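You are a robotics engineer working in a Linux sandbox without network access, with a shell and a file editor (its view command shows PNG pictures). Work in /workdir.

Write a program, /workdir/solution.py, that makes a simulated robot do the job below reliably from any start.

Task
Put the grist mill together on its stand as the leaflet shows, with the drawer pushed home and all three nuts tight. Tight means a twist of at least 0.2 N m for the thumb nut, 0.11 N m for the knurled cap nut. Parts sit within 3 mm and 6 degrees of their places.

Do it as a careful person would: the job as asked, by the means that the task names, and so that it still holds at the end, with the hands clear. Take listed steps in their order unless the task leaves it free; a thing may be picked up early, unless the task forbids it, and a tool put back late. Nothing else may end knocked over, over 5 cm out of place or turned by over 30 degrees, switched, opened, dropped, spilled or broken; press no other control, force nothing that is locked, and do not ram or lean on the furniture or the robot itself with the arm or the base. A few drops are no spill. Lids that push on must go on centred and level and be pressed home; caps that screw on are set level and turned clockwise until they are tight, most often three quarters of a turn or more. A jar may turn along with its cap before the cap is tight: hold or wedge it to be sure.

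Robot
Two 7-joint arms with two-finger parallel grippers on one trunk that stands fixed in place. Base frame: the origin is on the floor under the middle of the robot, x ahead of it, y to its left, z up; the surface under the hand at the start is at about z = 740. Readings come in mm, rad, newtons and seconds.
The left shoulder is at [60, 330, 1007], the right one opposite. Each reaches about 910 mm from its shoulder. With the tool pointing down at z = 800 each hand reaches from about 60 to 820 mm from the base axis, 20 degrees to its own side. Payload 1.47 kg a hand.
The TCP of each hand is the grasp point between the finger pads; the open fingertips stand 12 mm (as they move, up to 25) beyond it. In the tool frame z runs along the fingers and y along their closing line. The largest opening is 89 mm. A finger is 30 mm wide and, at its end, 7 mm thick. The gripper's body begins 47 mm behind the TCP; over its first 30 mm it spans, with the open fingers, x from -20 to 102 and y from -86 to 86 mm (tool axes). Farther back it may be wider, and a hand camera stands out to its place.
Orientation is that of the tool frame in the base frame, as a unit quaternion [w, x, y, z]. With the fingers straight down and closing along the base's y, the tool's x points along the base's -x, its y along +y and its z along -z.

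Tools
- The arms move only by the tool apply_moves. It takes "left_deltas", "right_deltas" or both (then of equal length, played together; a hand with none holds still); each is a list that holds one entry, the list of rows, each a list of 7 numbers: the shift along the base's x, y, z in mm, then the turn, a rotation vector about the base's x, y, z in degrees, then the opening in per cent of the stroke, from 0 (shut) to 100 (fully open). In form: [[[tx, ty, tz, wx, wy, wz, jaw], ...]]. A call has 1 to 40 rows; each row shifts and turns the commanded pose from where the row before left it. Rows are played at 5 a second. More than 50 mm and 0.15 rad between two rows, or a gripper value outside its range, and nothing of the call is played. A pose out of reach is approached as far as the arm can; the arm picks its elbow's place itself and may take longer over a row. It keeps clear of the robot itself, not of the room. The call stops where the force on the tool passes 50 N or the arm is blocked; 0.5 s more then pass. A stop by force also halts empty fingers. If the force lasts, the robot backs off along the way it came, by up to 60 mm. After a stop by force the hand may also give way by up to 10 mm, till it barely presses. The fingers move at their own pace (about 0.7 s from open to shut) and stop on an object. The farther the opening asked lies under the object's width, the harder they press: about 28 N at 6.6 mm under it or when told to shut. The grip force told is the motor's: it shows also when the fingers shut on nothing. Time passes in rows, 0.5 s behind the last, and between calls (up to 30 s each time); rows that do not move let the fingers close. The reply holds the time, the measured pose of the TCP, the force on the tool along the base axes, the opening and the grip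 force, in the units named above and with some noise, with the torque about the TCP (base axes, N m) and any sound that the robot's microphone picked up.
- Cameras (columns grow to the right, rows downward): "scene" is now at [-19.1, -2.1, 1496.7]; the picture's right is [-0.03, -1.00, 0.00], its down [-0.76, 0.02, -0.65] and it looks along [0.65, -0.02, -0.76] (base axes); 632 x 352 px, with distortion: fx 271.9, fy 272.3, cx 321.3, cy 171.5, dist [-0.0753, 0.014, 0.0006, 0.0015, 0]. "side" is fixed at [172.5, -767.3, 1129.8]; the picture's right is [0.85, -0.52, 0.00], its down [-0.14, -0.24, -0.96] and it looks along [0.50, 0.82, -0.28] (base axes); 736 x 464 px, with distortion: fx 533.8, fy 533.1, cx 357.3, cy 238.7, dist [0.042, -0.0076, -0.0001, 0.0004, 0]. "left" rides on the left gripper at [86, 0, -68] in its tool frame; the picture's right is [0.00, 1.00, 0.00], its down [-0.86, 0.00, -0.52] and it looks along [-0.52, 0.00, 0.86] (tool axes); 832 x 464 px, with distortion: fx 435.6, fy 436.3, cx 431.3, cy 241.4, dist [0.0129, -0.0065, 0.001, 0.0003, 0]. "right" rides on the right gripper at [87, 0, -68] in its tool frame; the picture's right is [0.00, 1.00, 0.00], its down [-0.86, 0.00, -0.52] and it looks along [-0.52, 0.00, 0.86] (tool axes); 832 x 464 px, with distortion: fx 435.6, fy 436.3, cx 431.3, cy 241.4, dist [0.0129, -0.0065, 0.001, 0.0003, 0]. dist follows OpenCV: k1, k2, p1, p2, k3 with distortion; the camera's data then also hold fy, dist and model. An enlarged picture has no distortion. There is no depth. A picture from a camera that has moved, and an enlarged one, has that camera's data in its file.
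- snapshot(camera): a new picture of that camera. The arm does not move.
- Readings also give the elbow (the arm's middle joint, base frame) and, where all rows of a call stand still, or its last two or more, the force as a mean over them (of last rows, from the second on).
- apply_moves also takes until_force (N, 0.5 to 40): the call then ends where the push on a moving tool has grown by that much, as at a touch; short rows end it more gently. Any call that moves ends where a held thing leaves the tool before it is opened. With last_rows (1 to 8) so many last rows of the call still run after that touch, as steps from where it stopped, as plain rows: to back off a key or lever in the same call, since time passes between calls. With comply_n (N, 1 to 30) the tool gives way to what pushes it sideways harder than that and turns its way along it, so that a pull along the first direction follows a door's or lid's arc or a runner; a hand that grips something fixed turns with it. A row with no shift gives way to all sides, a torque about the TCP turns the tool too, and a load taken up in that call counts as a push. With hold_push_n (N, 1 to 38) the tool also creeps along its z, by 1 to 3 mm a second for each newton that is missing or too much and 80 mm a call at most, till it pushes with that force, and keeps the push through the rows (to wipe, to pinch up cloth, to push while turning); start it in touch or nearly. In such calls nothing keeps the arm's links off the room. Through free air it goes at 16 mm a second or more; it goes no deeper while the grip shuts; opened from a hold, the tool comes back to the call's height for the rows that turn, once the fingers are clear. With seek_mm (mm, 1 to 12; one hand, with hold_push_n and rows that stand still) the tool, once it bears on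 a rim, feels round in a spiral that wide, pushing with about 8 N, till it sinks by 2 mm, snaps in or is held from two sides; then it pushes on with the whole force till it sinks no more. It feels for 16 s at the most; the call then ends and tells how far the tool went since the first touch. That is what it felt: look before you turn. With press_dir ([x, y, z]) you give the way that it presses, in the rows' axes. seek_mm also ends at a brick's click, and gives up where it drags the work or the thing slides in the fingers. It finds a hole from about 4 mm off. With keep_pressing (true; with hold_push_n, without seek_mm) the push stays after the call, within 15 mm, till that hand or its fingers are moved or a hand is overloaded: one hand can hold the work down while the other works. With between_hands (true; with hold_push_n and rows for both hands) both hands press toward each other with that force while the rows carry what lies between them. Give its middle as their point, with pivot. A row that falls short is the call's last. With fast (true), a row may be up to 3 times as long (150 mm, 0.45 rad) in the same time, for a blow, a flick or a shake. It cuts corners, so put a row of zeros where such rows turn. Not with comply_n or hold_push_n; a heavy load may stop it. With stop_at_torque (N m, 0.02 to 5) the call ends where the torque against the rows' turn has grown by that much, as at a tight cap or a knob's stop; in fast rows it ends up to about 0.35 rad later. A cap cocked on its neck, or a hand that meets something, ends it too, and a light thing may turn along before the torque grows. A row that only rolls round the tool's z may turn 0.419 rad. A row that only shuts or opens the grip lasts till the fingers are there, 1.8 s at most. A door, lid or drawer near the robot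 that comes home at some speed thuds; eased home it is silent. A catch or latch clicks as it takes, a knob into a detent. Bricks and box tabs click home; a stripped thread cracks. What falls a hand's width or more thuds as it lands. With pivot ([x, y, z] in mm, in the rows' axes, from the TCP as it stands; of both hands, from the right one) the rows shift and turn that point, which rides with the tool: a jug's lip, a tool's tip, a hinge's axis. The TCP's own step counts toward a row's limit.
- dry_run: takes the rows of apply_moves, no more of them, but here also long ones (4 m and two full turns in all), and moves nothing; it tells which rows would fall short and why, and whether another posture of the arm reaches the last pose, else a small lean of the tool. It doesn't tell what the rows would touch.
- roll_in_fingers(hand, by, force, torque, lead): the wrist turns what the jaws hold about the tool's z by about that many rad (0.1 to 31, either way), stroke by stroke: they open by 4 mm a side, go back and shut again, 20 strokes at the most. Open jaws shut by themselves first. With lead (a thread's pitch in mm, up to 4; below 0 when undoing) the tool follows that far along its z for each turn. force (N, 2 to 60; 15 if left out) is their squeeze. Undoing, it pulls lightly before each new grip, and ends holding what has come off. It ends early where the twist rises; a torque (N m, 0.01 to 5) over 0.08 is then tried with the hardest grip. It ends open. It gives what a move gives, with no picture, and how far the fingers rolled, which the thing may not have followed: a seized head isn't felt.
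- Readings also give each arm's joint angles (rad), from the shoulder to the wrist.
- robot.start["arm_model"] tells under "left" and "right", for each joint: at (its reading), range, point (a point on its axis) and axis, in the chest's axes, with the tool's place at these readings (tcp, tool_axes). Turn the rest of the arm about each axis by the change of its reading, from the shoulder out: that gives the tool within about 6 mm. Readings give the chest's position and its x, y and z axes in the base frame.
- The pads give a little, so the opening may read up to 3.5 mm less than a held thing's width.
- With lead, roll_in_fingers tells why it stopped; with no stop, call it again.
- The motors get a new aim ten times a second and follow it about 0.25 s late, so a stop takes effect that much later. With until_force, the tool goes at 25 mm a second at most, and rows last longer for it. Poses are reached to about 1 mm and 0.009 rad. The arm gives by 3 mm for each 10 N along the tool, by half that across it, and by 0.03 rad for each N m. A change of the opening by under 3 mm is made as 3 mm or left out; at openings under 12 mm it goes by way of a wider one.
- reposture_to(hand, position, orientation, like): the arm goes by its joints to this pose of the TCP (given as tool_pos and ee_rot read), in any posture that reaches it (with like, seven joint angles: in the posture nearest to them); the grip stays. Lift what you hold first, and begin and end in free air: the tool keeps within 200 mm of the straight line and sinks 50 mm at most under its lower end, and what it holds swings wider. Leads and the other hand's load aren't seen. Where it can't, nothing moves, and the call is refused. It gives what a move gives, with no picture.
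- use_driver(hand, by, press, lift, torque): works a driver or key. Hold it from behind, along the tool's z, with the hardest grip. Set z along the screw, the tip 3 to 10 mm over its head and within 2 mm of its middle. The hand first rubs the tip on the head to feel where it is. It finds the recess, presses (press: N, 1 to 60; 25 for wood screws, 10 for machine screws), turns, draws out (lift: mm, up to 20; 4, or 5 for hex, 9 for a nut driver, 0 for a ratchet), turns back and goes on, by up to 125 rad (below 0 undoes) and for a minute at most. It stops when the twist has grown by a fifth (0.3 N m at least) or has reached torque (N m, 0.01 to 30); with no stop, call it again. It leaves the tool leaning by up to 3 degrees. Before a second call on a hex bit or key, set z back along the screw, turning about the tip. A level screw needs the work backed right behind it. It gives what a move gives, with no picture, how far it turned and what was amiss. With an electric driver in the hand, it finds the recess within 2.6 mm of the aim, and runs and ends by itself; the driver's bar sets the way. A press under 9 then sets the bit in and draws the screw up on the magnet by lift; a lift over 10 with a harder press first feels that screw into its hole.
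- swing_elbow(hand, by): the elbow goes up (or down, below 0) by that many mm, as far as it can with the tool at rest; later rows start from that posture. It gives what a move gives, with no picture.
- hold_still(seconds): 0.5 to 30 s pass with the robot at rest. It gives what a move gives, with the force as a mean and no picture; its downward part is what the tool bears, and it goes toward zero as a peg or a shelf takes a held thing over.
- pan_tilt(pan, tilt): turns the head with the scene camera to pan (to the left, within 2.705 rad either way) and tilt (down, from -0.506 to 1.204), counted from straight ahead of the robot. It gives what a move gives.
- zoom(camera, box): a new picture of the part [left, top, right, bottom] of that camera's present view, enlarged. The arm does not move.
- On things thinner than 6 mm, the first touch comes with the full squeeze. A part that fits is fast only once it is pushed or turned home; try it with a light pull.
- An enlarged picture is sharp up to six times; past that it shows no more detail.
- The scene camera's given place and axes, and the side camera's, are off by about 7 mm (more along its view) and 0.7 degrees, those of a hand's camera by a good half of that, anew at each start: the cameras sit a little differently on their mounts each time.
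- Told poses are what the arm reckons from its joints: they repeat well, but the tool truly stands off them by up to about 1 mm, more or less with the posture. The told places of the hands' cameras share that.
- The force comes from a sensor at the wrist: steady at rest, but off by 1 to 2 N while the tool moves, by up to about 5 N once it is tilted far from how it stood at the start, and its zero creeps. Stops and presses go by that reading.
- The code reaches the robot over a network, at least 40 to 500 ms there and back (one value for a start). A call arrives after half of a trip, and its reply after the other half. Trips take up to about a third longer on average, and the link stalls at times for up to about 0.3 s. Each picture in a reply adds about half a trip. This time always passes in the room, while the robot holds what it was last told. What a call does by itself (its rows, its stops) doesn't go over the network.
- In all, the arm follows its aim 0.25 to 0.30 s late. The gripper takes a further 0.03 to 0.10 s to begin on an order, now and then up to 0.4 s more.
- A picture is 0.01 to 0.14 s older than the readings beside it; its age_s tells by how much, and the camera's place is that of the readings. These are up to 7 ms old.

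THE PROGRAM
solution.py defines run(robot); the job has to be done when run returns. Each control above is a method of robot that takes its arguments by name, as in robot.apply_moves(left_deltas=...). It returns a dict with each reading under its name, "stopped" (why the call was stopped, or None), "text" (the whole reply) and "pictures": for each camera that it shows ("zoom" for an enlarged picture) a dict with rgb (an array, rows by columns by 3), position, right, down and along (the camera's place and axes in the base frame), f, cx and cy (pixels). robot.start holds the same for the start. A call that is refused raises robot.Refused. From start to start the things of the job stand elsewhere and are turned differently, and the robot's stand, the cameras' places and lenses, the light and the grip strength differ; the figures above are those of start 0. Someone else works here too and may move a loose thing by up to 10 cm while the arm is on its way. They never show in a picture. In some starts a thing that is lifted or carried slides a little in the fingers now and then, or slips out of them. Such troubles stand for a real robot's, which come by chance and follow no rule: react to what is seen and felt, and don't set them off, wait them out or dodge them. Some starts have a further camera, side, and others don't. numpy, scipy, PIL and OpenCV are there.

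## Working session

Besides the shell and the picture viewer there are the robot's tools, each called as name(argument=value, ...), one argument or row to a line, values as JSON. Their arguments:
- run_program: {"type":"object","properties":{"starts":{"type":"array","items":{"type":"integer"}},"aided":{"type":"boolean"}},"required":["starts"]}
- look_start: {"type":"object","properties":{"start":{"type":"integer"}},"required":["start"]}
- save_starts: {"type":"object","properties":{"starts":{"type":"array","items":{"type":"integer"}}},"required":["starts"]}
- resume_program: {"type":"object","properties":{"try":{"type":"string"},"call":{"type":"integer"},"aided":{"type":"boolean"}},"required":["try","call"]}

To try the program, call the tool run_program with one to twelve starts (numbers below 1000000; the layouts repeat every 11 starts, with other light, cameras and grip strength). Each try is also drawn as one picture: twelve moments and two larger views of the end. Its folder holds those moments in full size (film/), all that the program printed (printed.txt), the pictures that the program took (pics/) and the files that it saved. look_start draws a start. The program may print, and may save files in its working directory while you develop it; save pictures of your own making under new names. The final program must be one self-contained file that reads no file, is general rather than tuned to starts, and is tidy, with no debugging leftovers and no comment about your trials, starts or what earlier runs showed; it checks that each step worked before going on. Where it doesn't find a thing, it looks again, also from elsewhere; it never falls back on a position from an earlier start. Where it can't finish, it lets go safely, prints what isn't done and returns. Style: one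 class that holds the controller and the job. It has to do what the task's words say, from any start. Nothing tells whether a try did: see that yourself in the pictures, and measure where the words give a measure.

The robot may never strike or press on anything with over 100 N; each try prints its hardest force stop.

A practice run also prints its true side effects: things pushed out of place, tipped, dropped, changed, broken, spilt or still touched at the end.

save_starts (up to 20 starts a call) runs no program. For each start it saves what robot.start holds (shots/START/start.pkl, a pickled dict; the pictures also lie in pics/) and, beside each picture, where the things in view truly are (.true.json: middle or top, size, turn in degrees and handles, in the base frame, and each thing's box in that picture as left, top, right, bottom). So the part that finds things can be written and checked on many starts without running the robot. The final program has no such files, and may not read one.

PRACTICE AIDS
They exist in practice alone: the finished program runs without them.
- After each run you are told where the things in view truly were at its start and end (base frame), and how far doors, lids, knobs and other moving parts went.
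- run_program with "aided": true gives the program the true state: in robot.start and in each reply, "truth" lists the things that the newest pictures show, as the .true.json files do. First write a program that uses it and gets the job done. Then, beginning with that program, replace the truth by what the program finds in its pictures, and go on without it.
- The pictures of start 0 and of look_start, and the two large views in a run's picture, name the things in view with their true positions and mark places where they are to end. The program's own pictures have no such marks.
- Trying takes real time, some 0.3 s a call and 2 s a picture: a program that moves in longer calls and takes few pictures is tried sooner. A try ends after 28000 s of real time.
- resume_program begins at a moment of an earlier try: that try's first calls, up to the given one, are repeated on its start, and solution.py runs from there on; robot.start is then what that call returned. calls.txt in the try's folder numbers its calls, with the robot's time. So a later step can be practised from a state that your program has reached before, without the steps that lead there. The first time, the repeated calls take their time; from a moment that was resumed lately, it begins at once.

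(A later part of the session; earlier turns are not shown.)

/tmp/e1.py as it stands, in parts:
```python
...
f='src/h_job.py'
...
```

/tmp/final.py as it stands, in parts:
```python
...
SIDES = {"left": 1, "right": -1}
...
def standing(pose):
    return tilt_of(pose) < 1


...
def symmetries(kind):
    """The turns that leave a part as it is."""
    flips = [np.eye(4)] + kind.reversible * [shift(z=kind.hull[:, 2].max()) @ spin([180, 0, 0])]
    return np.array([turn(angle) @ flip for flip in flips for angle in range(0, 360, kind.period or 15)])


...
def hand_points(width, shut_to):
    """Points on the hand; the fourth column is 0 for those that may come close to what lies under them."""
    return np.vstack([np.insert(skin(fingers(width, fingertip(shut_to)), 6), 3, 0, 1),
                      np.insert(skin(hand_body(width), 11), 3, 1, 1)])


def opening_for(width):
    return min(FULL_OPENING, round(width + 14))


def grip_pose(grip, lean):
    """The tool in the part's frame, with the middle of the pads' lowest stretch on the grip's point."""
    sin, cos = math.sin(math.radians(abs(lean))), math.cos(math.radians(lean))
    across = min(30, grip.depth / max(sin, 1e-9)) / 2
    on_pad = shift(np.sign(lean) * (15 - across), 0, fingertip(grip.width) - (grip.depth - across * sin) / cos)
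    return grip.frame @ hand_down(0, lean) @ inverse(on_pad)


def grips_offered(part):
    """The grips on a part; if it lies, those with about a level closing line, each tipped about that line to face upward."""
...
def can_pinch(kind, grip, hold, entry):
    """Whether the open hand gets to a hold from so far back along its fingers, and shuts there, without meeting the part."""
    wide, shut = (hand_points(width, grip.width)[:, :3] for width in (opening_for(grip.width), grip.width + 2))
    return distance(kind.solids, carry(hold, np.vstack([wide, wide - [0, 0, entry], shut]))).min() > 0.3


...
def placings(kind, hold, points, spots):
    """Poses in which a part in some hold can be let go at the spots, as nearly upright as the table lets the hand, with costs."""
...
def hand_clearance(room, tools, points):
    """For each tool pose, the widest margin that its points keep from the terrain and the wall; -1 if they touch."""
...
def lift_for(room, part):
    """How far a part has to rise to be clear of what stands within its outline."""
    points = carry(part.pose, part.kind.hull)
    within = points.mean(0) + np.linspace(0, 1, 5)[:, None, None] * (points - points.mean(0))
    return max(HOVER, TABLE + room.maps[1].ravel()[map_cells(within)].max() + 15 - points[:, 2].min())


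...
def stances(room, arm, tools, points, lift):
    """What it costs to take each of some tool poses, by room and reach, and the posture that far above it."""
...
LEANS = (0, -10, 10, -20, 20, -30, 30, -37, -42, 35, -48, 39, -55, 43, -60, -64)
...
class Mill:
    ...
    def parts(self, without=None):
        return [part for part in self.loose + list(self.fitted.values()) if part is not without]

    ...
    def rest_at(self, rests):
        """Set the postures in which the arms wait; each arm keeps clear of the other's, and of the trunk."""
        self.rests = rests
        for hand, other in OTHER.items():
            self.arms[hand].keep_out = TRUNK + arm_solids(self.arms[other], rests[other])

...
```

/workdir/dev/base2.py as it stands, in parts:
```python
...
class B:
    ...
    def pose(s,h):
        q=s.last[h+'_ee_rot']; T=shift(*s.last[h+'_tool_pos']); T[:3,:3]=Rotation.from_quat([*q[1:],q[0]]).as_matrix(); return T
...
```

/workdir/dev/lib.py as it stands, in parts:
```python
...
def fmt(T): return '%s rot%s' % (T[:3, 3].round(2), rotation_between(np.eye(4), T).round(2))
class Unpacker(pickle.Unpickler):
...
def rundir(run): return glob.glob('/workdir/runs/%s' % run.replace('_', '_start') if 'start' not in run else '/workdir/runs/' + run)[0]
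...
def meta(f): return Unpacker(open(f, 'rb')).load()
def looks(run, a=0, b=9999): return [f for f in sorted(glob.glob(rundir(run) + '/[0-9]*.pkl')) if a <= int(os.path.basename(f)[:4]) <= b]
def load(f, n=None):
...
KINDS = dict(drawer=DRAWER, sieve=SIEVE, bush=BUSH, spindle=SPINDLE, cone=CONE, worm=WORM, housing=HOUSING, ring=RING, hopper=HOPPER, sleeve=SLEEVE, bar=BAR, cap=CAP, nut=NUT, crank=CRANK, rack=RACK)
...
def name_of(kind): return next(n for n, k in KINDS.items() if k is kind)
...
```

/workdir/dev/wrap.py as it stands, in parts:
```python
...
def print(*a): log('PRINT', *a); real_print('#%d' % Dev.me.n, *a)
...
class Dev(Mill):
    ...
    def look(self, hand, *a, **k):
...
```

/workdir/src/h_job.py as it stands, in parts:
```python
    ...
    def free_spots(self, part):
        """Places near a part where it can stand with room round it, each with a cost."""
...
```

run_program(
  starts=[46,47,48,49,50,51,52,53,54,55,56,57],
  aided=true,
)

```text
start 46: the program ran to its end; ended at 1467 s after 607 calls; force stops 0; side effects: none; picture: runs/023_start46/film.png
truly, at the start (base frame, mm): grits drawer middle [348.0, 314.0, 760.0], turned 117.0 degrees; sieve ring middle [686.0, 128.0, 745.0], turned 48.0 degrees; brass bush middle [689.0, -482.0, 748.0], turned 92.0 degrees; brass bush middle [839.0, -355.0, 748.0], turned -52.0 degrees; mill spindle middle [745.0, -333.0, 816.0], turned -92.0 degrees; cone burr middle [719.0, -118.0, 751.0], turned 91.0 degrees; feed worm middle [884.0, -402.0, 752.0], turned -14.0 degrees; burr housing middle [391.0, 71.0, 758.0], turned -79.0 degrees; ring burr middle [525.0, 176.0, 751.0], turned -40.0 degrees; enamel hopper middle [621.0, 379.0, 763.0], turned -137.0 degrees; spacer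 sleeve middle [749.0, -223.0, 790.0], turned -92.0 degrees; spacer sleeve middle [747.0, -273.0, 790.0], turned -92.0 degrees; bridge bar middle [691.0, -282.0, 760.0], turned -92.0 degrees; mill crank middle [773.0, -32.0, 759.0], turned -42.0 degrees; thumb nut middle [615.0, -433.0, 746.0], turned 110.0 degrees; thumb nut middle [558.0, -276.0, 746.0], turned 113.0 degrees
truly, at the end (base frame, mm): grits drawer middle [615.0, -29.0, 766.0], turned -90.0 degrees; sieve ring middle [629.0, -30.0, 803.0], turned 80.0 degrees; brass bush middle [628.0, -30.0, 806.0], turned -10.0 degrees; brass bush middle [628.0, -30.0, 898.0], turned -117.0 degrees; mill spindle middle [628.0, -30.0, 867.0], turned 76.0 degrees; cone burr middle [628.0, -30.0, 829.0], turned -166.0 degrees; feed worm middle [628.0, -30.0, 852.0], turned -163.0 degrees; burr housing middle [628.0, -30.0, 816.0], turned -90.0 degrees; ring burr middle [628.0, -29.0, 832.0], turned -90.0 degrees; enamel hopper middle [628.0, -30.0, 857.0], turned 146.0 degrees; spacer sleeve middle [628.0, 35.0, 848.0], turned 173.0 degrees; spacer sleeve middle [628.0, -96.0, 848.0], turned 80.0 degrees; bridge bar middle [628.0, -30.0, 894.0], turned 90.0 degrees; mill crank middle [659.0, -48.0, 934.0], turned -30.0 degrees; thumb nut middle [628.0, -96.0, 904.0], turned 120.0 degrees; thumb nut middle [628.0, 36.0, 904.0], turned 135.0 degrees
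#607 The mill is put together.
calls 607 cpu 65

start 47: the program ran to its end; ended at 1716 s after 670 calls; force stops 0; side effects: none; picture: runs/023_start47/film.png
truly, at the start (base frame, mm): grits drawer middle [626.0, 314.0, 760.0], turned -95.0 degrees; sieve ring middle [560.0, 141.0, 745.0], turned 53.0 degrees; brass bush middle [536.0, -266.0, 748.0], turned -173.0 degrees; mill spindle middle [735.0, -293.0, 816.0], turned -88.0 degrees; cone burr middle [522.0, -3.0, 751.0], turned 131.0 degrees; feed worm middle [577.0, -131.0, 752.0], turned -110.0 degrees; burr housing middle [769.0, 240.0, 758.0], turned -99.0 degrees; ring burr middle [531.0, 496.0, 751.0], turned -35.0 degrees; enamel hopper middle [728.0, 447.0, 763.0], turned -87.0 degrees; spacer sleeve middle [731.0, -183.0, 790.0], turned -88.0 degrees; spacer sleeve middle [733.0, -233.0, 790.0], turned -88.0 degrees; bridge bar middle [677.0, -245.0, 760.0], turned -88.0 degrees; mill crank middle [396.0, 185.0, 759.0], turned 109.0 degrees; thumb nut middle [598.0, -190.0, 746.0], turned -144.0 degrees; thumb nut middle [519.0, -205.0, 746.0], turned -19.0 degrees; knurled cap nut middle [830.0, -347.0, 747.0], turned -111.0 degrees
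truly, at the end (base frame, mm): grits drawer middle [665.0, 21.0, 766.0], turned -90.0 degrees; sieve ring middle [678.0, 20.0, 803.0], turned 98.0 degrees; brass bush middle [679.0, 20.0, 898.0], turned -16.0 degrees; mill spindle middle [679.0, 20.0, 867.0], turned 135.0 degrees; cone burr middle [679.0, 20.0, 829.0], turned -44.0 degrees; feed worm middle [679.0, 20.0, 852.0], turned 15.0 degrees; burr housing middle [677.0, 21.0, 816.0], turned -90.0 degrees; ring burr middle [679.0, 20.0, 832.0], turned -91.0 degrees; enamel hopper middle [679.0, 21.0, 857.0], turned -142.0 degrees; spacer sleeve middle [678.0, 86.0, 848.0], turned -138.0 degrees; spacer sleeve middle [678.0, -46.0, 848.0], turned -172.0 degrees; bridge bar middle [678.0, 21.0, 894.0], turned -90.0 degrees; mill crank middle [710.0, 2.0, 934.0], turned -30.0 degrees; thumb nut middle [678.0, -46.0, 904.0], turned -146.0 degrees; thumb nut middle [678.0, 86.0, 904.0], turned -43.0 degrees; knurled cap nut middle [680.0, 20.0, 933.0], turned -75.0 degrees
#313 fit the ring burr: stopped (left hand): the held thing left the tool; the commanded pose is now the measured one
#314 fit the ring burr: the part slipped out of the fingers
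#669 The mill is put together.
calls 669 cpu 88

start 48: the program ran to its end; ended at 1447 s after 615 calls; force stops 0; side effects: none; picture: runs/023_start48/film.png
truly, at the start (base frame, mm): grits drawer middle [430.0, 404.0, 760.0], turned -121.0 degrees; sieve ring middle [338.0, 71.0, 745.0], turned -124.0 degrees; brass bush middle [817.0, -184.0, 748.0], turned -113.0 degrees; brass bush middle [440.0, -200.0, 748.0], turned -94.0 degrees; mill spindle middle [708.0, -325.0, 816.0], turned -67.0 degrees; cone burr middle [762.0, -505.0, 751.0], turned 111.0 degrees; feed worm middle [723.0, -145.0, 752.0], turned 4.0 degrees; burr housing middle [599.0, 130.0, 758.0], turned -171.0 degrees; ring burr middle [502.0, -98.0, 751.0], turned 154.0 degrees; enamel hopper middle [698.0, 253.0, 763.0], turned -169.0 degrees; spacer sleeve middle [664.0, -224.0, 790.0], turned -67.0 degrees; spacer sleeve middle [684.0, -270.0, 790.0], turned -67.0 degrees; bridge bar middle [636.0, -301.0, 760.0], turned -67.0 degrees; mill crank middle [578.0, 294.0, 759.0], turned -119.0 degrees; thumb nut middle [749.0, -70.0, 746.0], turned -100.0 degrees; thumb nut middle [874.0, -455.0, 746.0], turned 116.0 degrees
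truly, at the end (base frame, mm): grits drawer middle [615.0, -80.0, 766.0], turned -90.0 degrees; sieve ring middle [628.0, -80.0, 803.0], turned -66.0 degrees; brass bush middle [629.0, -80.0, 898.0], turned 105.0 degrees; brass bush middle [628.0, -80.0, 806.0], turned -62.0 degrees; mill spindle middle [629.0, -80.0, 867.0], turned 77.0 degrees; cone burr middle [629.0, -80.0, 829.0], turned -43.0 degrees; feed worm middle [629.0, -80.0, 852.0], turned 136.0 degrees; burr housing middle [628.0, -80.0, 816.0], turned -90.0 degrees; ring burr middle [628.0, -80.0, 832.0], turned -90.0 degrees; enamel hopper middle [628.0, -80.0, 857.0], turned 85.0 degrees; spacer sleeve middle [628.0, -14.0, 848.0], turned -69.0 degrees; spacer sleeve middle [628.0, -146.0, 848.0], turned 77.0 degrees; bridge bar middle [628.0, -80.0, 894.0], turned 90.0 degrees; mill crank middle [661.0, -97.0, 934.0], turned -28.0 degrees; thumb nut middle [628.0, -14.0, 904.0], turned 129.0 degrees; thumb nut middle [628.0, -146.0, 904.0], turned 6.0 degrees
#613 The mill is put together.
calls 613 cpu 76

start 49: the program ran to its end; ended at 1548 s after 611 calls; force stops 0; side effects: none; picture: runs/023_start49/film.png
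truly, at the start (base frame, mm): grits drawer middle [572.0, 392.0, 760.0], turned -105.0 degrees; sieve ring middle [538.0, 5.0, 745.0], turned 71.0 degrees; brass bush middle [562.0, -194.0, 748.0], turned 157.0 degrees; brass bush middle [371.0, -124.0, 748.0], turned 71.0 degrees; mill spindle middle [787.0, -314.0, 816.0], turned -72.0 degrees; cone burr middle [542.0, -132.0, 751.0], turned 129.0 degrees; feed worm middle [630.0, -169.0, 752.0], turned 111.0 degrees; burr housing middle [697.0, 242.0, 758.0], turned 163.0 degrees; ring burr middle [550.0, 126.0, 751.0], turned 26.0 degrees; enamel hopper middle [748.0, 446.0, 763.0], turned -146.0 degrees; spacer sleeve middle [754.0, -210.0, 790.0], turned -72.0 degrees; spacer sleeve middle [769.0, -257.0, 790.0], turned -72.0 degrees; bridge bar middle [719.0, -284.0, 760.0], turned -72.0 degrees; mill crank middle [845.0, 25.0, 759.0], turned 15.0 degrees; thumb nut middle [679.0, -125.0, 746.0], turned -86.0 degrees; thumb nut middle [502.0, -249.0, 746.0], turned -48.0 degrees
truly, at the end (base frame, mm): grits drawer middle [666.0, 20.0, 766.0], turned -90.0 degrees; sieve ring middle [679.0, 20.0, 803.0], turned 120.0 degrees; brass bush middle [678.0, 19.0, 898.0], turned 165.0 degrees; brass bush middle [678.0, 20.0, 806.0], turned 80.0 degrees; mill spindle middle [679.0, 19.0, 867.0], turned 76.0 degrees; cone burr middle [679.0, 20.0, 829.0], turned -102.0 degrees; feed worm middle [679.0, 19.0, 852.0], turned -102.0 degrees; burr housing middle [678.0, 19.0, 816.0], turned -90.0 degrees; ring burr middle [678.0, 19.0, 832.0], turned 90.0 degrees; enamel hopper middle [678.0, 20.0, 857.0], turned 180.0 degrees; spacer sleeve middle [678.0, 86.0, 848.0], turned 52.0 degrees; spacer sleeve middle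 [678.0, -46.0, 848.0], turned -51.0 degrees; bridge bar middle [678.0, 20.0, 894.0], turned -90.0 degrees; mill crank middle [710.0, 2.0, 934.0], turned -29.0 degrees; thumb nut middle [678.0, -46.0, 904.0], turned 144.0 degrees; thumb nut middle [678.0, 86.0, 904.0], turned -98.0 degrees
#607 The mill is put together.
calls 607 cpu 62

start 50: the program ran to its end; ended at 2303 s after 1252 calls; force stops 0; side effects: none; picture: runs/023_start50/film.png
truly, at the start (base frame, mm): grits drawer middle [479.0, 342.0, 760.0], turned 3.0 degrees; sieve ring middle [777.0, -10.0, 745.0], turned -156.0 degrees; brass bush middle [393.0, -80.0, 748.0], turned -105.0 degrees; brass bush middle [515.0, -399.0, 748.0], turned -29.0 degrees; mill spindle middle [762.0, -326.0, 816.0], turned -103.0 degrees; cone burr middle [540.0, -169.0, 751.0], turned 125.0 degrees; feed worm middle [635.0, -385.0, 752.0], turned 90.0 degrees; burr housing middle [734.0, 176.0, 758.0], turned -88.0 degrees; ring burr middle [567.0, 229.0, 751.0], turned 75.0 degrees; enamel hopper middle [706.0, 423.0, 763.0], turned -29.0 degrees; spacer sleeve middle [786.0, -219.0, 790.0], turned -103.0 degrees; spacer sleeve middle [775.0, -268.0, 790.0], turned -103.0 degrees; bridge bar middle [718.0, -265.0, 760.0], turned -103.0 degrees; mill crank middle [556.0, 122.0, 759.0], turned 114.0 degrees; thumb nut middle [465.0, -252.0, 746.0], turned -10.0 degrees; thumb nut middle [465.0, 26.0, 746.0], turned 33.0 degrees
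truly, at the end (base frame, mm): grits drawer middle [615.0, -29.0, 766.0], turned -90.0 degrees; sieve ring middle [628.0, -30.0, 803.0], turned 119.0 degrees; brass bush middle [628.0, -30.0, 806.0], turned -58.0 degrees; brass bush middle [515.0, -399.0, 748.0], turned -29.0 degrees; mill spindle middle [628.0, -30.0, 867.0], turned 28.0 degrees; cone burr middle [628.0, -30.0, 829.0], turned 148.0 degrees; feed worm middle [629.0, -30.0, 852.0], turned -152.0 degrees; burr housing middle [628.0, -31.0, 816.0], turned -90.0 degrees; ring burr middle [629.0, -30.0, 832.0], turned 90.0 degrees; enamel hopper middle [628.0, -30.0, 857.0], turned -116.0 degrees; spacer sleeve middle [628.0, -96.0, 848.0], turned 166.0 degrees; spacer sleeve middle [628.0, 36.0, 848.0], turned 168.0 degrees; bridge bar middle [718.0, -265.0, 760.0], turned -103.0 degrees; mill crank middle [556.0, 122.0, 759.0], turned 114.0 degrees; thumb nut middle [465.0, -252.0, 746.0], turned -10.0 degrees; thumb nut middle [460.0, 120.0, 746.0], turned 33.0 degrees
#208 fit the spindle: the part isn't seen in its seat
#457 fit the spindle: the part isn't where it was
#711 fit the ring burr: the part slipped out of the fingers
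#856 fit the bridge bar: the part slipped out of the fingers
#1103 fit the bridge bar: there is no way to carry the part
#1138 fit the bridge bar: there is no way to carry the part
#1174 fit the bridge bar: there is no way to carry the part
#1210 fit the bridge bar: there is no way to carry the part
#1246 fit the bridge bar: there is no way to carry the part
#1246 fit the bridge bar: giving up
#1249 Not done: fit the bridge bar, fit the left thumb nut, fit the right thumb nut, fit the upper bush, fit the crank, fit the cap nut, turn the crank to its place.
calls 1249 cpu 495

start 51: the program ran to its end; ended at 1087 s after 672 calls; force stops 0; side effects: none; picture: runs/023_start51/film.png
truly, at the start (base frame, mm): grits drawer middle [483.0, 362.0, 760.0], turned -161.0 degrees; sieve ring middle [511.0, 75.0, 745.0], turned 37.0 degrees; brass bush middle [669.0, 102.0, 748.0], turned -83.0 degrees; brass bush middle [449.0, 6.0, 748.0], turned -18.0 degrees; mill spindle middle [706.0, -284.0, 816.0], turned -84.0 degrees; cone burr middle [727.0, 80.0, 751.0], turned -157.0 degrees; feed worm middle [887.0, -106.0, 752.0], turned -104.0 degrees; burr housing middle [688.0, 238.0, 758.0], turned 169.0 degrees; ring burr middle [510.0, 176.0, 751.0], turned -137.0 degrees; enamel hopper middle [705.0, 411.0, 763.0], turned -2.0 degrees; spacer sleeve middle [695.0, -174.0, 790.0], turned -84.0 degrees; spacer sleeve middle [700.0, -224.0, 790.0], turned -84.0 degrees; bridge bar middle [645.0, -239.0, 760.0], turned -84.0 degrees; mill crank middle [460.0, -70.0, 759.0], turned 147.0 degrees; thumb nut middle [749.0, 2.0, 746.0], turned 0.0 degrees; thumb nut middle [808.0, -68.0, 746.0], turned 93.0 degrees
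truly, at the end (base frame, mm): grits drawer middle [615.0, -30.0, 766.0], turned -90.0 degrees; sieve ring middle [628.0, -30.0, 803.0], turned 84.0 degrees; brass bush middle [360.0, 0.0, 748.0], turned -47.0 degrees; mill spindle middle [629.0, -30.0, 867.0], turned -90.0 degrees; cone burr middle [629.0, -30.0, 829.0], turned 30.0 degrees; feed worm middle [825.0, -30.0, 754.0], turned 110.0 degrees; burr housing middle [359.0, 220.0, 758.0], turned -10.0 degrees; ring burr middle [510.0, 176.0, 751.0], turned -137.0 degrees; enamel hopper middle [705.0, 411.0, 763.0], turned -2.0 degrees; spacer sleeve middle [695.0, -174.0, 790.0], turned -84.0 degrees; spacer sleeve middle [700.0, -224.0, 790.0], turned -84.0 degrees; bridge bar middle [645.0, -239.0, 760.0], turned -84.0 degrees; mill crank middle [360.0, -160.0, 759.0], turned 147.0 degrees; thumb nut middle [601.0, 240.0, 746.0], turned 39.0 degrees; thumb nut middle [540.0, -200.0, 746.0], turned -53.0 degrees; knurled cap nut middle [430.0, -257.0, 747.0], turned 109.0 degrees
#191 fit the drawer: the part slipped out of the fingers
#349 fit the cone burr: the part slipped out of the fingers
#399 fit the cone burr: the part isn't where it was
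#488 fit the feed worm: there is no way to carry the part
#524 fit the feed worm: there is no way to carry the part
#560 fit the feed worm: there is no way to carry the part
#596 fit the feed worm: there is no way to carry the part
#632 fit the feed worm: there is no way to carry the part
#668 fit the feed worm: there is no way to carry the part
#668 fit the feed worm: giving up
#671 Not done: fit the feed worm, fit the burr housing, fit the ring burr, fit the hopper, fit the left sleeve, fit the right sleeve, fit the bridge bar, fit the left thumb nut, fit the right thumb nut, fit the upper bush, fit the crank, fit the cap nut, turn the crank to its place.
calls 671 cpu 222

start 52: the program ran to its end; ended at 1569 s after 700 calls; force stops 0; side effects: none; picture: runs/023_start52/film.png
truly, at the start (base frame, mm): grits drawer middle [445.0, 304.0, 760.0], turned -7.0 degrees; sieve ring middle [426.0, -44.0, 745.0], turned -4.0 degrees; brass bush middle [795.0, -131.0, 748.0], turned -94.0 degrees; brass bush middle [504.0, -105.0, 748.0], turned -127.0 degrees; mill spindle middle [697.0, -366.0, 816.0], turned -91.0 degrees; cone burr middle [843.0, -293.0, 751.0], turned -93.0 degrees; feed worm middle [363.0, -311.0, 752.0], turned 59.0 degrees; burr housing middle [626.0, 180.0, 758.0], turned 151.0 degrees; ring burr middle [741.0, 55.0, 751.0], turned 94.0 degrees; enamel hopper middle [697.0, 347.0, 763.0], turned -163.0 degrees; spacer sleeve middle [699.0, -256.0, 790.0], turned -91.0 degrees; spacer sleeve middle [698.0, -306.0, 790.0], turned -91.0 degrees; bridge bar middle [642.0, -315.0, 760.0], turned -91.0 degrees; mill crank middle [790.0, -85.0, 759.0], turned -2.0 degrees; thumb nut middle [510.0, -43.0, 746.0],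 turned 45.0 degrees; thumb nut middle [685.0, -149.0, 746.0], turned -92.0 degrees
truly, at the end (base frame, mm): grits drawer middle [615.0, -30.0, 766.0], turned -90.0 degrees; sieve ring middle [628.0, -30.0, 803.0], turned 52.0 degrees; brass bush middle [629.0, -30.0, 898.0], turned 135.0 degrees; brass bush middle [628.0, -30.0, 806.0], turned -111.0 degrees; mill spindle middle [629.0, -30.0, 867.0], turned 74.0 degrees; cone burr middle [628.0, -30.0, 829.0], turned 15.0 degrees; feed worm middle [629.0, -30.0, 852.0], turned -45.0 degrees; burr housing middle [628.0, -30.0, 816.0], turned -90.0 degrees; ring burr middle [627.0, -29.0, 832.0], turned -90.0 degrees; enamel hopper middle [628.0, -29.0, 857.0], turned 119.0 degrees; spacer sleeve middle [629.0, 36.0, 848.0], turned 165.0 degrees; spacer sleeve middle [628.0, -96.0, 848.0], turned 68.0 degrees; bridge bar middle [628.0, -30.0, 894.0], turned 90.0 degrees; mill crank middle [660.0, -48.0, 934.0], turned -31.0 degrees; thumb nut middle [628.0, 36.0, 904.0], turned 83.0 degrees; thumb nut middle [628.0, -96.0, 904.0], turned -142.0 degrees
#619 fit the cap nut: stopped (left hand): the arm was blocked; the commanded pose is now the measured one
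#698 The mill is put together.
calls 698 cpu 74

start 53: the program ran to its end; ended at 2352 s after 895 calls; force stops 0; side effects: none; picture: runs/023_start53/film.png
truly, at the start (base frame, mm): grits drawer middle [466.0, 471.0, 760.0], turned -94.0 degrees; sieve ring middle [474.0, 217.0, 745.0], turned 17.0 degrees; brass bush middle [602.0, -193.0, 748.0], turned 87.0 degrees; brass bush middle [804.0, -8.0, 748.0], turned -138.0 degrees; mill spindle middle [746.0, -225.0, 816.0], turned -90.0 degrees; cone burr middle [483.0, -333.0, 751.0], turned -92.0 degrees; feed worm middle [493.0, 99.0, 752.0], turned 84.0 degrees; burr housing middle [722.0, 320.0, 758.0], turned -77.0 degrees; ring burr middle [405.0, 335.0, 751.0], turned -3.0 degrees; enamel hopper middle [703.0, 483.0, 763.0], turned -104.0 degrees; spacer sleeve middle [746.0, -115.0, 790.0], turned -90.0 degrees; spacer sleeve middle [746.0, -165.0, 790.0], turned -90.0 degrees; bridge bar middle [690.0, -175.0, 760.0], turned -90.0 degrees; mill crank middle [759.0, 82.0, 759.0], turned 131.0 degrees; thumb nut middle [626.0, -49.0, 746.0], turned -69.0 degrees; thumb nut middle [529.0, -79.0, 746.0], turned -68.0 degrees
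truly, at the end (base frame, mm): grits drawer middle [616.0, 69.0, 766.0], turned -90.0 degrees; sieve ring middle [628.0, 70.0, 803.0], turned 60.0 degrees; brass bush middle [628.0, 70.0, 806.0], turned 150.0 degrees; brass bush middle [627.0, 70.0, 898.0], turned 165.0 degrees; mill spindle middle [627.0, 70.0, 867.0], turned 46.0 degrees; cone burr middle [628.0, 70.0, 829.0], turned -18.0 degrees; feed worm middle [627.0, 70.0, 852.0], turned -133.0 degrees; burr housing middle [628.0, 70.0, 816.0], turned -90.0 degrees; ring burr middle [628.0, 70.0, 832.0], turned -90.0 degrees; enamel hopper middle [628.0, 70.0, 857.0], turned 167.0 degrees; spacer sleeve middle [628.0, 136.0, 848.0], turned 179.0 degrees; spacer sleeve middle [628.0, 3.0, 848.0], turned -163.0 degrees; bridge bar middle [628.0, 69.0, 894.0], turned -90.0 degrees; mill crank middle [591.0, 69.0, 934.0], turned -179.0 degrees; thumb nut middle [628.0, 4.0, 904.0], turned -104.0 degrees; thumb nut middle [628.0, 136.0, 904.0], turned -23.0 degrees
#409 fit the left thumb nut: the fingers have missed the part
#618 fit the cap nut: the nut isn't down on its seat
#672 fit the cap nut: the nut isn't down on its seat
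#726 fit the cap nut: the nut isn't down on its seat
#780 fit the cap nut: the nut isn't down on its seat
#834 fit the cap nut: the nut isn't down on its seat
#888 fit the cap nut: the nut isn't down on its seat
#888 fit the cap nut: giving up
#893 Not done: fit the cap nut, turn the crank to its place.
calls 893 cpu 85

start 54: the program ran to its end; ended at 466 s after 308 calls; force stops 0; side effects: none; picture: runs/023_start54/film.png
truly, at the start (base frame, mm): grits drawer middle [483.0, 345.0, 760.0], turned -147.0 degrees; sieve ring middle [673.0, 123.0, 745.0], turned 123.0 degrees; brass bush middle [866.0, -233.0, 748.0], turned 180.0 degrees; brass bush middle [542.0, -206.0, 748.0], turned -164.0 degrees; mill spindle middle [706.0, -374.0, 816.0], turned -83.0 degrees; cone burr middle [541.0, 59.0, 751.0], turned -110.0 degrees; feed worm middle [364.0, -153.0, 752.0], turned -102.0 degrees; burr housing middle [810.0, -104.0, 758.0], turned -164.0 degrees; ring burr middle [416.0, 134.0, 751.0], turned -49.0 degrees; enamel hopper middle [678.0, 245.0, 763.0], turned 96.0 degrees; spacer sleeve middle [692.0, -265.0, 790.0], turned -83.0 degrees; spacer sleeve middle [699.0, -314.0, 790.0], turned -83.0 degrees; bridge bar middle [644.0, -332.0, 760.0], turned -83.0 degrees; mill crank middle [714.0, -198.0, 759.0], turned -6.0 degrees; thumb nut middle [457.0, -121.0, 746.0], turned -93.0 degrees; thumb nut middle [472.0, -348.0, 746.0], turned -69.0 degrees
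truly, at the end (base frame, mm): grits drawer middle [483.0, 345.0, 760.0], turned -147.0 degrees; sieve ring middle [673.0, 123.0, 745.0], turned 123.0 degrees; brass bush middle [866.0, -233.0, 748.0], turned 180.0 degrees; brass bush middle [542.0, -206.0, 748.0], turned -164.0 degrees; mill spindle middle [706.0, -374.0, 816.0], turned -83.0 degrees; cone burr middle [541.0, 59.0, 751.0], turned -110.0 degrees; feed worm middle [364.0, -153.0, 752.0], turned -102.0 degrees; burr housing middle [361.0, -440.0, 758.0], turned 16.0 degrees; ring burr middle [416.0, 134.0, 751.0], turned -49.0 degrees; enamel hopper middle [678.0, 245.0, 763.0], turned 96.0 degrees; spacer sleeve middle [692.0, -265.0, 790.0], turned -83.0 degrees; spacer sleeve middle [699.0, -314.0, 790.0], turned -83.0 degrees; bridge bar middle [644.0, -332.0, 760.0], turned -83.0 degrees; mill crank middle [714.0, -198.0, 759.0], turned -6.0 degrees; thumb nut middle [421.0, -219.0, 746.0], turned -93.0 degrees; thumb nut middle [472.0, -348.0, 746.0], turned -69.0 degrees
#121 fit the drawer: there is no clear way for the arm
#158 fit the drawer: there is no clear way for the arm
#195 fit the drawer: there is no clear way for the arm
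#232 fit the drawer: there is no clear way for the arm
#269 fit the drawer: there is no clear way for the arm
#306 fit the drawer: there is no clear way for the arm
#306 fit the drawer: giving up
#308 Not done: fit the drawer, fit the sieve ring, fit the lower bush, fit the spindle, fit the cone burr, fit the feed worm, fit the burr housing, fit the ring burr, fit the hopper, fit the left sleeve, fit the right sleeve, fit the bridge bar, fit the left thumb nut, fit the right thumb nut, fit the upper bush, fit the crank, fit the cap nut, turn the crank to its place.
calls 308 cpu 89

start 55: the program ran to its end; ended at 1781 s after 707 calls; force stops 0; side effects: none; picture: runs/023_start55/film.png
truly, at the start (base frame, mm): grits drawer middle [565.0, 263.0, 760.0], turned -160.0 degrees; sieve ring middle [719.0, 436.0, 745.0], turned 85.0 degrees; brass bush middle [494.0, -316.0, 748.0], turned -40.0 degrees; brass bush middle [771.0, -146.0, 748.0], turned 152.0 degrees; mill spindle middle [731.0, -345.0, 816.0], turned -84.0 degrees; cone burr middle [553.0, -319.0, 751.0], turned 148.0 degrees; feed worm middle [481.0, -74.0, 752.0], turned 128.0 degrees; burr housing middle [681.0, 130.0, 758.0], turned 6.0 degrees; ring burr middle [455.0, 190.0, 751.0], turned 8.0 degrees; enamel hopper middle [693.0, 264.0, 763.0], turned 86.0 degrees; spacer sleeve middle [720.0, -236.0, 790.0], turned -84.0 degrees; spacer sleeve middle [725.0, -286.0, 790.0], turned -84.0 degrees; bridge bar middle [670.0, -301.0, 760.0], turned -84.0 degrees; mill crank middle [469.0, 82.0, 759.0], turned 79.0 degrees; thumb nut middle [537.0, -88.0, 746.0], turned -12.0 degrees; thumb nut middle [879.0, -284.0, 746.0], turned 175.0 degrees
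truly, at the end (base frame, mm): grits drawer middle [615.0, -30.0, 766.0], turned -90.0 degrees; sieve ring middle [628.0, -30.0, 803.0], turned 171.0 degrees; brass bush middle [628.0, -30.0, 806.0], turned -165.0 degrees; brass bush middle [629.0, -29.0, 898.0], turned 75.0 degrees; mill spindle middle [629.0, -30.0, 867.0], turned 75.0 degrees; cone burr middle [628.0, -29.0, 829.0], turned 14.0 degrees; feed worm middle [629.0, -29.0, 852.0], turned -104.0 degrees; burr housing middle [628.0, -30.0, 816.0], turned -90.0 degrees; ring burr middle [627.0, -30.0, 832.0], turned 90.0 degrees; enamel hopper middle [628.0, -30.0, 857.0], turned 91.0 degrees; spacer sleeve middle [628.0, 36.0, 848.0], turned -169.0 degrees; spacer sleeve middle [628.0, -96.0, 848.0], turned 117.0 degrees; bridge bar middle [628.0, -30.0, 894.0], turned 90.0 degrees; mill crank middle [660.0, -47.0, 934.0], turned -30.0 degrees; thumb nut middle [628.0, 36.0, 904.0], turned -153.0 degrees; thumb nut middle [628.0, -96.0, 904.0], turned 76.0 degrees
#572 fit the crank: the part isn't seen in its seat
#704 The mill is put together.
calls 704 cpu 139

start 56: the program ran to its end; ended at 741 s after 428 calls; force stops 0; side effects: none; picture: runs/023_start56/film.png
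truly, at the start (base frame, mm): grits drawer middle [578.0, 399.0, 760.0], turned 11.0 degrees; sieve ring middle [506.0, -73.0, 745.0], turned -124.0 degrees; brass bush middle [902.0, -202.0, 748.0], turned 162.0 degrees; brass bush middle [801.0, -286.0, 748.0], turned 149.0 degrees; mill spindle middle [676.0, -393.0, 816.0], turned -101.0 degrees; cone burr middle [518.0, -249.0, 751.0], turned 173.0 degrees; feed worm middle [453.0, -265.0, 752.0], turned -10.0 degrees; burr housing middle [658.0, 115.0, 758.0], turned 20.0 degrees; ring burr middle [542.0, 239.0, 751.0], turned 0.0 degrees; enamel hopper middle [718.0, 413.0, 763.0], turned 7.0 degrees; spacer sleeve middle [698.0, -285.0, 790.0], turned -101.0 degrees; spacer sleeve middle [688.0, -334.0, 790.0], turned -101.0 degrees; bridge bar middle [631.0, -333.0, 760.0], turned -101.0 degrees; mill crank middle [359.0, 235.0, 759.0], turned 49.0 degrees; thumb nut middle [505.0, 73.0, 746.0], turned -86.0 degrees; thumb nut middle [715.0, -34.0, 746.0], turned -31.0 degrees
truly, at the end (base frame, mm): grits drawer middle [615.0, -29.0, 766.0], turned -90.0 degrees; sieve ring middle [628.0, -30.0, 803.0], turned -66.0 degrees; brass bush middle [902.0, -202.0, 748.0], turned 162.0 degrees; brass bush middle [628.0, -30.0, 806.0], turned -113.0 degrees; mill spindle middle [469.0, 29.0, 748.0], turned 21.0 degrees; cone burr middle [518.0, -249.0, 751.0], turned 173.0 degrees; feed worm middle [453.0, -265.0, 752.0], turned -10.0 degrees; burr housing middle [658.0, 115.0, 758.0], turned 20.0 degrees; ring burr middle [542.0, 239.0, 751.0], turned 0.0 degrees; enamel hopper middle [718.0, 413.0, 763.0], turned 7.0 degrees; spacer sleeve middle [698.0, -285.0, 790.0], turned -101.0 degrees; spacer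 sleeve middle [688.0, -334.0, 790.0], turned -101.0 degrees; bridge bar middle [631.0, -333.0, 760.0], turned -101.0 degrees; mill crank middle [359.0, 235.0, 759.0], turned 49.0 degrees; thumb nut middle [520.0, 140.0, 746.0], turned -87.0 degrees; thumb nut middle [560.0, -180.0, 746.0], turned -137.0 degrees
#215 fit the spindle: the part slipped out of the fingers
#280 fit the spindle: there is no way to carry the part
#315 fit the spindle: there is no way to carry the part
#351 fit the spindle: there is no way to carry the part
#387 fit the spindle: there is no way to carry the part
#423 fit the spindle: there is no way to carry the part
#423 fit the spindle: giving up
#426 Not done: fit the spindle, fit the cone burr, fit the feed worm, fit the burr housing, fit the ring burr, fit the hopper, fit the left sleeve, fit the right sleeve, fit the bridge bar, fit the left thumb nut, fit the right thumb nut, fit the upper bush, fit the crank, fit the cap nut, turn the crank to its place.
calls 426 cpu 96

start 57: the program ran to its end; ended at 1537 s after 747 calls; force stops 0; side effects: none; picture: runs/023_start57/film.png
truly, at the start (base frame, mm): grits drawer middle [348.0, 314.0, 760.0], turned 117.0 degrees; sieve ring middle [686.0, 128.0, 745.0], turned 48.0 degrees; brass bush middle [689.0, -482.0, 748.0], turned 92.0 degrees; brass bush middle [839.0, -355.0, 748.0], turned -52.0 degrees; mill spindle middle [745.0, -333.0, 816.0], turned -92.0 degrees; cone burr middle [719.0, -118.0, 751.0], turned 91.0 degrees; feed worm middle [884.0, -402.0, 752.0], turned -14.0 degrees; burr housing middle [391.0, 71.0, 758.0], turned -79.0 degrees; ring burr middle [525.0, 176.0, 751.0], turned -40.0 degrees; enamel hopper middle [621.0,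 379.0, 763.0], turned -137.0 degrees; spacer sleeve middle [749.0, -223.0, 790.0], turned -92.0 degrees; spacer sleeve middle [747.0, -273.0, 790.0], turned -92.0 degrees; bridge bar middle [691.0, -282.0, 760.0], turned -92.0 degrees; mill crank middle [773.0, -32.0, 759.0], turned -42.0 degrees; thumb nut middle [615.0, -433.0, 746.0], turned 110.0 degrees; thumb nut middle [558.0, -276.0, 746.0], turned 113.0 degrees
truly, at the end (base frame, mm): grits drawer middle [615.0, -30.0, 766.0], turned -90.0 degrees; sieve ring middle [628.0, -30.0, 803.0], turned 77.0 degrees; brass bush middle [628.0, -30.0, 806.0], turned 66.0 degrees; brass bush middle [846.0, -339.0, 751.0], turned -20.0 degrees; mill spindle middle [628.0, -30.0, 867.0], turned -82.0 degrees; cone burr middle [628.0, -30.0, 829.0], turned 38.0 degrees; feed worm middle [629.0, -30.0, 852.0], turned 38.0 degrees; burr housing middle [628.0, -30.0, 816.0], turned -90.0 degrees; ring burr middle [627.0, -31.0, 832.0], turned -90.0 degrees; enamel hopper middle [627.0, -32.0, 857.0], turned 146.0 degrees; spacer sleeve middle [627.0, 36.0, 848.0], turned 173.0 degrees; spacer sleeve middle [628.0, -97.0, 848.0], turned 90.0 degrees; bridge bar middle [628.0, -29.0, 894.0], turned 90.0 degrees; mill crank middle [401.0, -219.0, 759.0], turned -43.0 degrees; thumb nut middle [628.0, -96.0, 904.0], turned 132.0 degrees; thumb nut middle [628.0, 36.0, 904.0], turned 134.0 degrees
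#99 fit the drawer: the part slipped out of the fingers
#553 fit the upper bush: the part slipped out of the fingers
#599 fit the upper bush: there is no way to carry the part
#635 fit the upper bush: there is no way to carry the part
#671 fit the upper bush: there is no way to carry the part
#707 fit the upper bush: there is no way to carry the part
#743 fit the upper bush: there is no way to carry the part
#743 fit the upper bush: giving up
#746 Not done: fit the upper bush, fit the crank, fit the cap nut, turn the crank to its place.
calls 746 cpu 96
```

```bash
cd /workdir; for r in 50 51 56 57; do echo "## $r"; grep -E '^== (examine|fetched)|PRINT|    pin' runs/023_start$r/log.txt | sed -e 's/stand \[[^;]*;//' | cut -c1-170 | awk '/PRINT/{p=1} p' | uniq | head -n 26; done
```

```text
## 50
PRINT fit the spindle: the part isn't seen in its seat
    pin spindle score 0.29 ev -19.7 [673.7  41.5 772.3] r[ 9.6 11.3 32.5]
== examine (array([672.5,  63.5, 740. ]),) 11s cpu;  missing ['spindle']; nut [460. 120. 740.] r[0.  0.  9.8] 0.00
    pin spindle score 0.37 ev 34.5 [616.2  24.1 836.5] r[ 80.9  64.8 -16.5]
== examine (array([627.68, -29.61, 799.  ]),) 14s cpu;  missing ['spindle']; nut [460. 120. 740.] r[0.  0.  9.8] 0.00
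    pin spindle score 0.39 ev 48.6 [ 669.4 -113.8  808.5] r[-89.5  56.3  86.5]
== examine (array([660.5, -85. , 798. ]),) 13s cpu;  missing ['spindle']; nut [460. 120. 740.] r[0.  0.  9.8] 0.00
    pin spindle score 0.39 ev 26.1 [676.   53.9 767.9] r[ 56.   75.6 -79.9]
== examine (array([701., -28., 740.]),) 12s cpu;  missing ['spindle']; nut [460. 120. 740.] r[0.  0.  9.8] 0.00
    pin spindle score 0.30 ev -13.4 [582.5  76.9 780.3] r[18.1  4.  38.6]
== examine (array([596.,  89., 740.]),) 13s cpu;  missing ['spindle']; nut [460. 120. 740.] r[0.  0.  9.8] 0.00
    pin spindle score 0.26 ev -17.6 [533.7 259.7 755. ] r[ 57.   78.6 -64.3]
== examine (array([557., 164., 740.]),) 13s cpu;  missing ['spindle']; nut [460. 120. 740.] r[0.  0.  9.8] 0.00
    pin spindle score 0.24 ev -29.2 [529.6 264.6 761.7] r[ 41.6  86.3 -74.3]
== examine (array([576.5, 242. , 740. ]),) 14s cpu;  missing ['spindle']; nut [460. 120. 740.] r[0.  0.  9.8] 0.00
    pin spindle score 0.25 ev 3.1 [ 661.  -105.9  751.8] r[-10.9  -1.9 -15. ]
== examine (array([ 699.5, -109. ,  740. ]),) 13s cpu;  missing ['spindle']; nut [460. 120. 740.] r[0.  0.  9.8] 0.00
    pin spindle score 0.41 ev 64.8 [611.8  12.9 808.5] r[ 48.3  82.5 -46.6]
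== examine (array([627.5, -11.5, 798. ]),) 11s cpu;  missing ['spindle']; nut [460. 120. 740.] r[0.  0.  9.8] 0.00
    pin spindle score 0.38 ev 13.4 [702.1  45.4 763.1] r[-110.8   -7.7  132.5]
== examine (array([668. ,  66.5, 740. ]),) 11s cpu;  missing ['spindle']; nut [460. 120. 740.] r[0.  0.  9.8] 0.00
    pin spindle score 0.36 ev 46.9 [ 666.6 -109.5  809.5] r[-87.1  58.4  84.1]
== examine (array([627.68, -29.61, 799.  ]),) 12s cpu;  missing ['spindle']; nut [460. 120. 740.] r[0.  0.  9.8] 0.00
    pin spindle score 0.38 ev 42.3 [ 669.7 -113.3  808.5] r[-89.8  56.   86.7]
== examine (array([660.5, -85. , 798. ]),) 12s cpu;  missing ['spindle']; nut [460. 120. 740.] r[0.  0.  9.8] 0.00
    pin spindle score 0.29 ev 11.1 [682.2 -85.8 785.2] r[-78.2  75.4  65.1]
## 51
PRINT fit the drawer: the part slipped out of the fingers
    pin drawer score 0.79 ev 526.9 [488.5 353.6 740.1] r[  0.   -0.1 -72.2]
== examine (array([489.5, 365. , 740. ]),) 16s cpu;  missing []; drawer [488.5 353.6 740.1] r[  0.   -0.1 -72.2] 0.00
== fetched drawer left lean 0 cost 1.5 width 3.0
== fetched sieve left lean 0 cost 0.4 width 56.0
== fetched bush left lean 0 cost 0.4 width 21.9
== fetched spindle right lean 0 cost 0.0 width 12.0
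PRINT fit the cone burr: the part slipped out of the fingers
    pin worm score 0.62 ev 54.3 [ 847.5 -106.1  753.4] r[ 0.4 90.  -0.4]
== examine (array([ 863., -100.,  740.]),) 8s cpu;  missing []; worm [ 847.5 -106.1  753.4] r[ 0.4 90.  -0.4] 0.00
PRINT fit the cone burr: the part isn't where it was
    pin worm score 0.62 ev 43.2 [813.1 -34.8 755.8] r[ 6.5 92.  39.5]
== examine (array([827., -25., 740.]),) 6s cpu;  missing []; worm [813.1 -34.8 755.8] r[ 6.5 92.  39.5] 0.00
== fetched cone left lean -48 cost 4.4 width 37.6
== fetched nut right lean -30 cost 6.0 width 26.6
PRINT fit the feed worm: there is no way to carry the part
PRINT fit the feed worm: giving up
PRINT Not done: fit the feed worm, fit the burr housing, fit the ring burr, fit the hopper, fit the left sleeve, fit the right sleeve, fit the bridge bar, fit the left th
## 56
PRINT fit the spindle: the part slipped out of the fingers
    pin spindle score 0.75 ev 230.3 [486.  -37.1 750.2] r[-86.   54.1  70.5]
== examine (array([474.5,  29. , 740. ]),) 12s cpu;  missing []; spindle [486.  -37.1 750.2] r[-86.   54.1  70.5] 0.00
== fetched nut left lean 0 cost 0.7 width 26.6
PRINT fit the spindle: there is no way to carry the part
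PRINT fit the spindle: giving up
PRINT Not done: fit the spindle, fit the cone burr, fit the feed worm, fit the burr housing, fit the ring burr, fit the hopper, fit the left sleeve, fit the right sleeve,
## 57
PRINT fit the drawer: the part slipped out of the fingers
    pin cone score 0.76 ev 116.8 [ 697.3 -123.4  740. ] r[  0.    0.  -21.7]
== examine (array([ 701., -118.,  740.]),) 8s cpu;  missing []; cone [ 697.3 -123.4  740. ] r[  0.    0.  -21.7] 0.00
== fetched cone right lean 0 cost 2.3 width 37.6
== fetched crank right lean -20 cost 8.0 width 22.6
== fetched drawer left lean 0 cost 1.5 width 3.0
== fetched sieve left lean 0 cost 0.8 width 56.0
== fetched bush right lean 0 cost 0.4 width 21.9
== fetched spindle right lean 0 cost 0.0 width 12.0
== fetched cone right lean -55 cost 5.1 width 37.6
== fetched worm right lean -48 cost 5.6 width 27.8
== fetched housing right lean -55 cost 6.4 width 66.6
== fetched ring left lean -55 cost 5.0 width 56.9
== fetched hopper left lean -37 cost 4.6 width 4.0
== fetched sleeve right lean -10 cost 2.3 width 16.0
== fetched sleeve right lean 0 cost 0.4 width 16.0
== fetched bar right lean 0 cost 0.4 width 28.0
== fetched nut right lean 0 cost 0.0 width 26.6
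PRINT fit the upper bush: the part slipped out of the fingers
    pin bush score 0.84 ev 91.9 [ 842.7 -346.5  750.8] r[-54.6  77.5  54.5]
== examine (array([ 849.5, -334. ,  740. ]),) 9s cpu;  missing []; bush [ 842.7 -346.5  750.8] r[-54.6  77.5  54.5] 0.00
PRINT fit the upper bush: there is no way to carry the part
PRINT fit the upper bush: giving up
PRINT Not done: fit the upper bush, fit the crank, fit the cap nut, turn the crank to its place.
```

```bash
cd /workdir; export OMP_NUM_THREADS=1 OPENBLAS_NUM_THREADS=1; cat > dev/at.py <<'EOF'
"""A Mill without a robot, in the state of a logged look."""
import sys; sys.path.insert(0,'/workdir/dev')
from lib import *
def state_at(run, call=9999):
    d=rundir(run); f=[f for f in sorted(glob.glob(d+'/state_*.pk')) if int(f[-7:-3])<=call][-1]
    m=Mill.__new__(Mill); m.__dict__.update(Unpacker(open(f,'rb')).load())
    p=meta(looks(run,0,call)[-1]); m.loose,m.fitted,m.stand=p['loose'],p['fitted'],p['stand']; m.ready={}; m.rest_at(m.rests)
    return m
def part_of(m,name,k=0): return [p for p in m.loose if p.kind is KINDS[name]][k]
def explain(m,part,spots=None):
    room=m.room(m.parts(part)); offered=grips_offered(part); hover=lift_for(room,part); entry=0 if standing(part.pose) else 20
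    spots=spots or list(m.free_spots(part))
    print(name_of(part.kind),fmt(part.pose),'grips',len(offered),'hover',hover)
    for lean in LEANS:
        out=[]
        for g in offered:
            hold=grip_pose(g,lean)
            if not can_pinch(part.kind,g,hold,entry): continue
            pts=hand_points(opening_for(g.width),g.width); swept=np.vstack([pts,pts-[0,0,entry,0]])
            tools=part.pose@symmetries(part.kind)@hold
            hc=hand_clearance(room,tools,swept).max()
            if hc<0: continue
            c=[stances(room,m.arms[h],tools,swept,hover)[0].min() for h in SIDES]
            pl=placings(part.kind,hold,pts,spots)
            out.append((min(c),hc,min([x[0] for x in pl],default=np.inf)))
        print(' lean',lean,'n',len(out),'best (pick,clear,place)',[tuple(np.round(o,1).tolist()) for o in sorted(out,key=lambda o:o[0]+o[2])[:3]])
EOF
cat > /tmp/t.py <<'EOF'
import sys; sys.path.insert(0,'/workdir/dev')
from at import *
for run,name in (('023_start56','spindle'),('023_start57','bush'),('023_start51','worm')):
    m=state_at(run); explain(m,part_of(m,name))
m=state_at('023_start50'); print([(name_of(p.kind),fmt(p.pose)) for p in m.loose])
EOF
python3 /tmp/t.py | grep -v 'n 0 '
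```

```text
spindle [485.96 -37.06 750.16] rot[-85.97  54.05  70.45] grips 6 hover 60.0
bush [ 842.68 -346.54  750.84] rot[-54.56  77.53  54.52] grips 2 hover 60.0
 lean -10 n 2 best (pick,clear,place) [(inf, 24.0, 21.7), (inf, 24.0, 27.5)]
 lean 10 n 2 best (pick,clear,place) [(inf, 24.0, 14.4), (inf, 24.0, 36.3)]
 lean -20 n 2 best (pick,clear,place) [(inf, 24.0, 27.5), (inf, 24.0, 20.0)]
 lean 20 n 2 best (pick,clear,place) [(inf, 24.0, 15.4), (inf, 24.0, 42.5)]
 lean -30 n 2 best (pick,clear,place) [(inf, 24.0, 28.6), (inf, 24.0, 16.4)]
 lean 30 n 2 best (pick,clear,place) [(inf, 24.0, 16.3), (inf, 24.0, 42.5)]
 lean -37 n 2 best (pick,clear,place) [(inf, 24.0, 35.0), (inf, 24.0, 15.6)]
 lean -42 n 2 best (pick,clear,place) [(inf, 24.0, 35.0), (inf, 24.0, 14.7)]
 lean 35 n 2 best (pick,clear,place) [(inf, 16.0, 15.9), (inf, 16.0, 47.5)]
 lean -48 n 2 best (pick,clear,place) [(inf, 24.0, 41.6), (inf, 24.0, 13.5)]
 lean 39 n 2 best (pick,clear,place) [(inf, 11.0, 15.2), (inf, 11.0, 47.5)]
 lean -55 n 2 best (pick,clear,place) [(inf, 16.0, 42.5), (inf, 24.0, 12.5)]
 lean 43 n 2 best (pick,clear,place) [(inf, 2.0, 14.5), (inf, 2.0, 48.5)]
 lean -60 n 2 best (pick,clear,place) [(inf, 11.0, 44.0), (inf, 16.0, 10.2)]
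 lean -64 n 2 best (pick,clear,place) [(inf, 11.0, 47.5), (inf, 11.0, 10.0)]
worm [813.14 -34.83 755.79] rot[ 6.47 92.03 39.54] grips 6 hover 60.0
 lean -10 n 6 best (pick,clear,place) [(inf, 24.0, 27.6), (inf, 24.0, 21.3), (inf, 24.0, 20.9)]
 lean 10 n 6 best (pick,clear,place) [(inf, 16.0, 35.9), (inf, 16.0, 14.6), (inf, 24.0, 13.4)]
 lean -20 n 6 best (pick,clear,place) [(inf, 24.0, 20.9), (inf, 24.0, 28.4), (inf, 24.0, 28.4)]
 lean 20 n 6 best (pick,clear,place) [(inf, 11.0, 38.9), (inf, 11.0, 15.7), (inf, 24.0, 17.7)]
 lean -30 n 6 best (pick,clear,place) [(inf, 24.0, 16.5), (inf, 24.0, 28.4), (inf, 24.0, 28.4)]
 lean 30 n 6 best (pick,clear,place) [(inf, 0.0, 43.4), (inf, 0.0, 16.6), (inf, 11.0, 17.1)]
 lean -37 n 6 best (pick,clear,place) [(inf, 24.0, 15.8), (inf, 24.0, 35.9), (inf, 24.0, 35.9)]
 lean -42 n 4 best (pick,clear,place) [(inf, 11.0, 14.9), (inf, 11.0, 35.9), (inf, 24.0, 35.9)]
 lean -48 n 2 best (pick,clear,place) [(inf, 11.0, 35.9), (inf, 11.0, 13.4)]
 lean -55 n 2 best (pick,clear,place) [(inf, 2.0, 43.4), (inf, 2.0, 11.0)]
[('bush', '[ 514.92 -398.62  740.  ] rot[-0.   -0.   12.02]'), ('nut', '[ 464.25 -251.16  740.  ] rot[-0.    0.   10.42]'), ('crank', '[569.55  90.3  740.  ] rot[  0.    -0.   113.84]'), ('cap', '[ 390.25 -347.81  740.  ] rot[-0.   0.   6.4]'), ('nut', '[460. 120. 740.] rot[0.   0.   9.78]'), ('bar', '[668.64 -26.66 751.88] rot[ 0.43 -1.14 89.86]')]
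```

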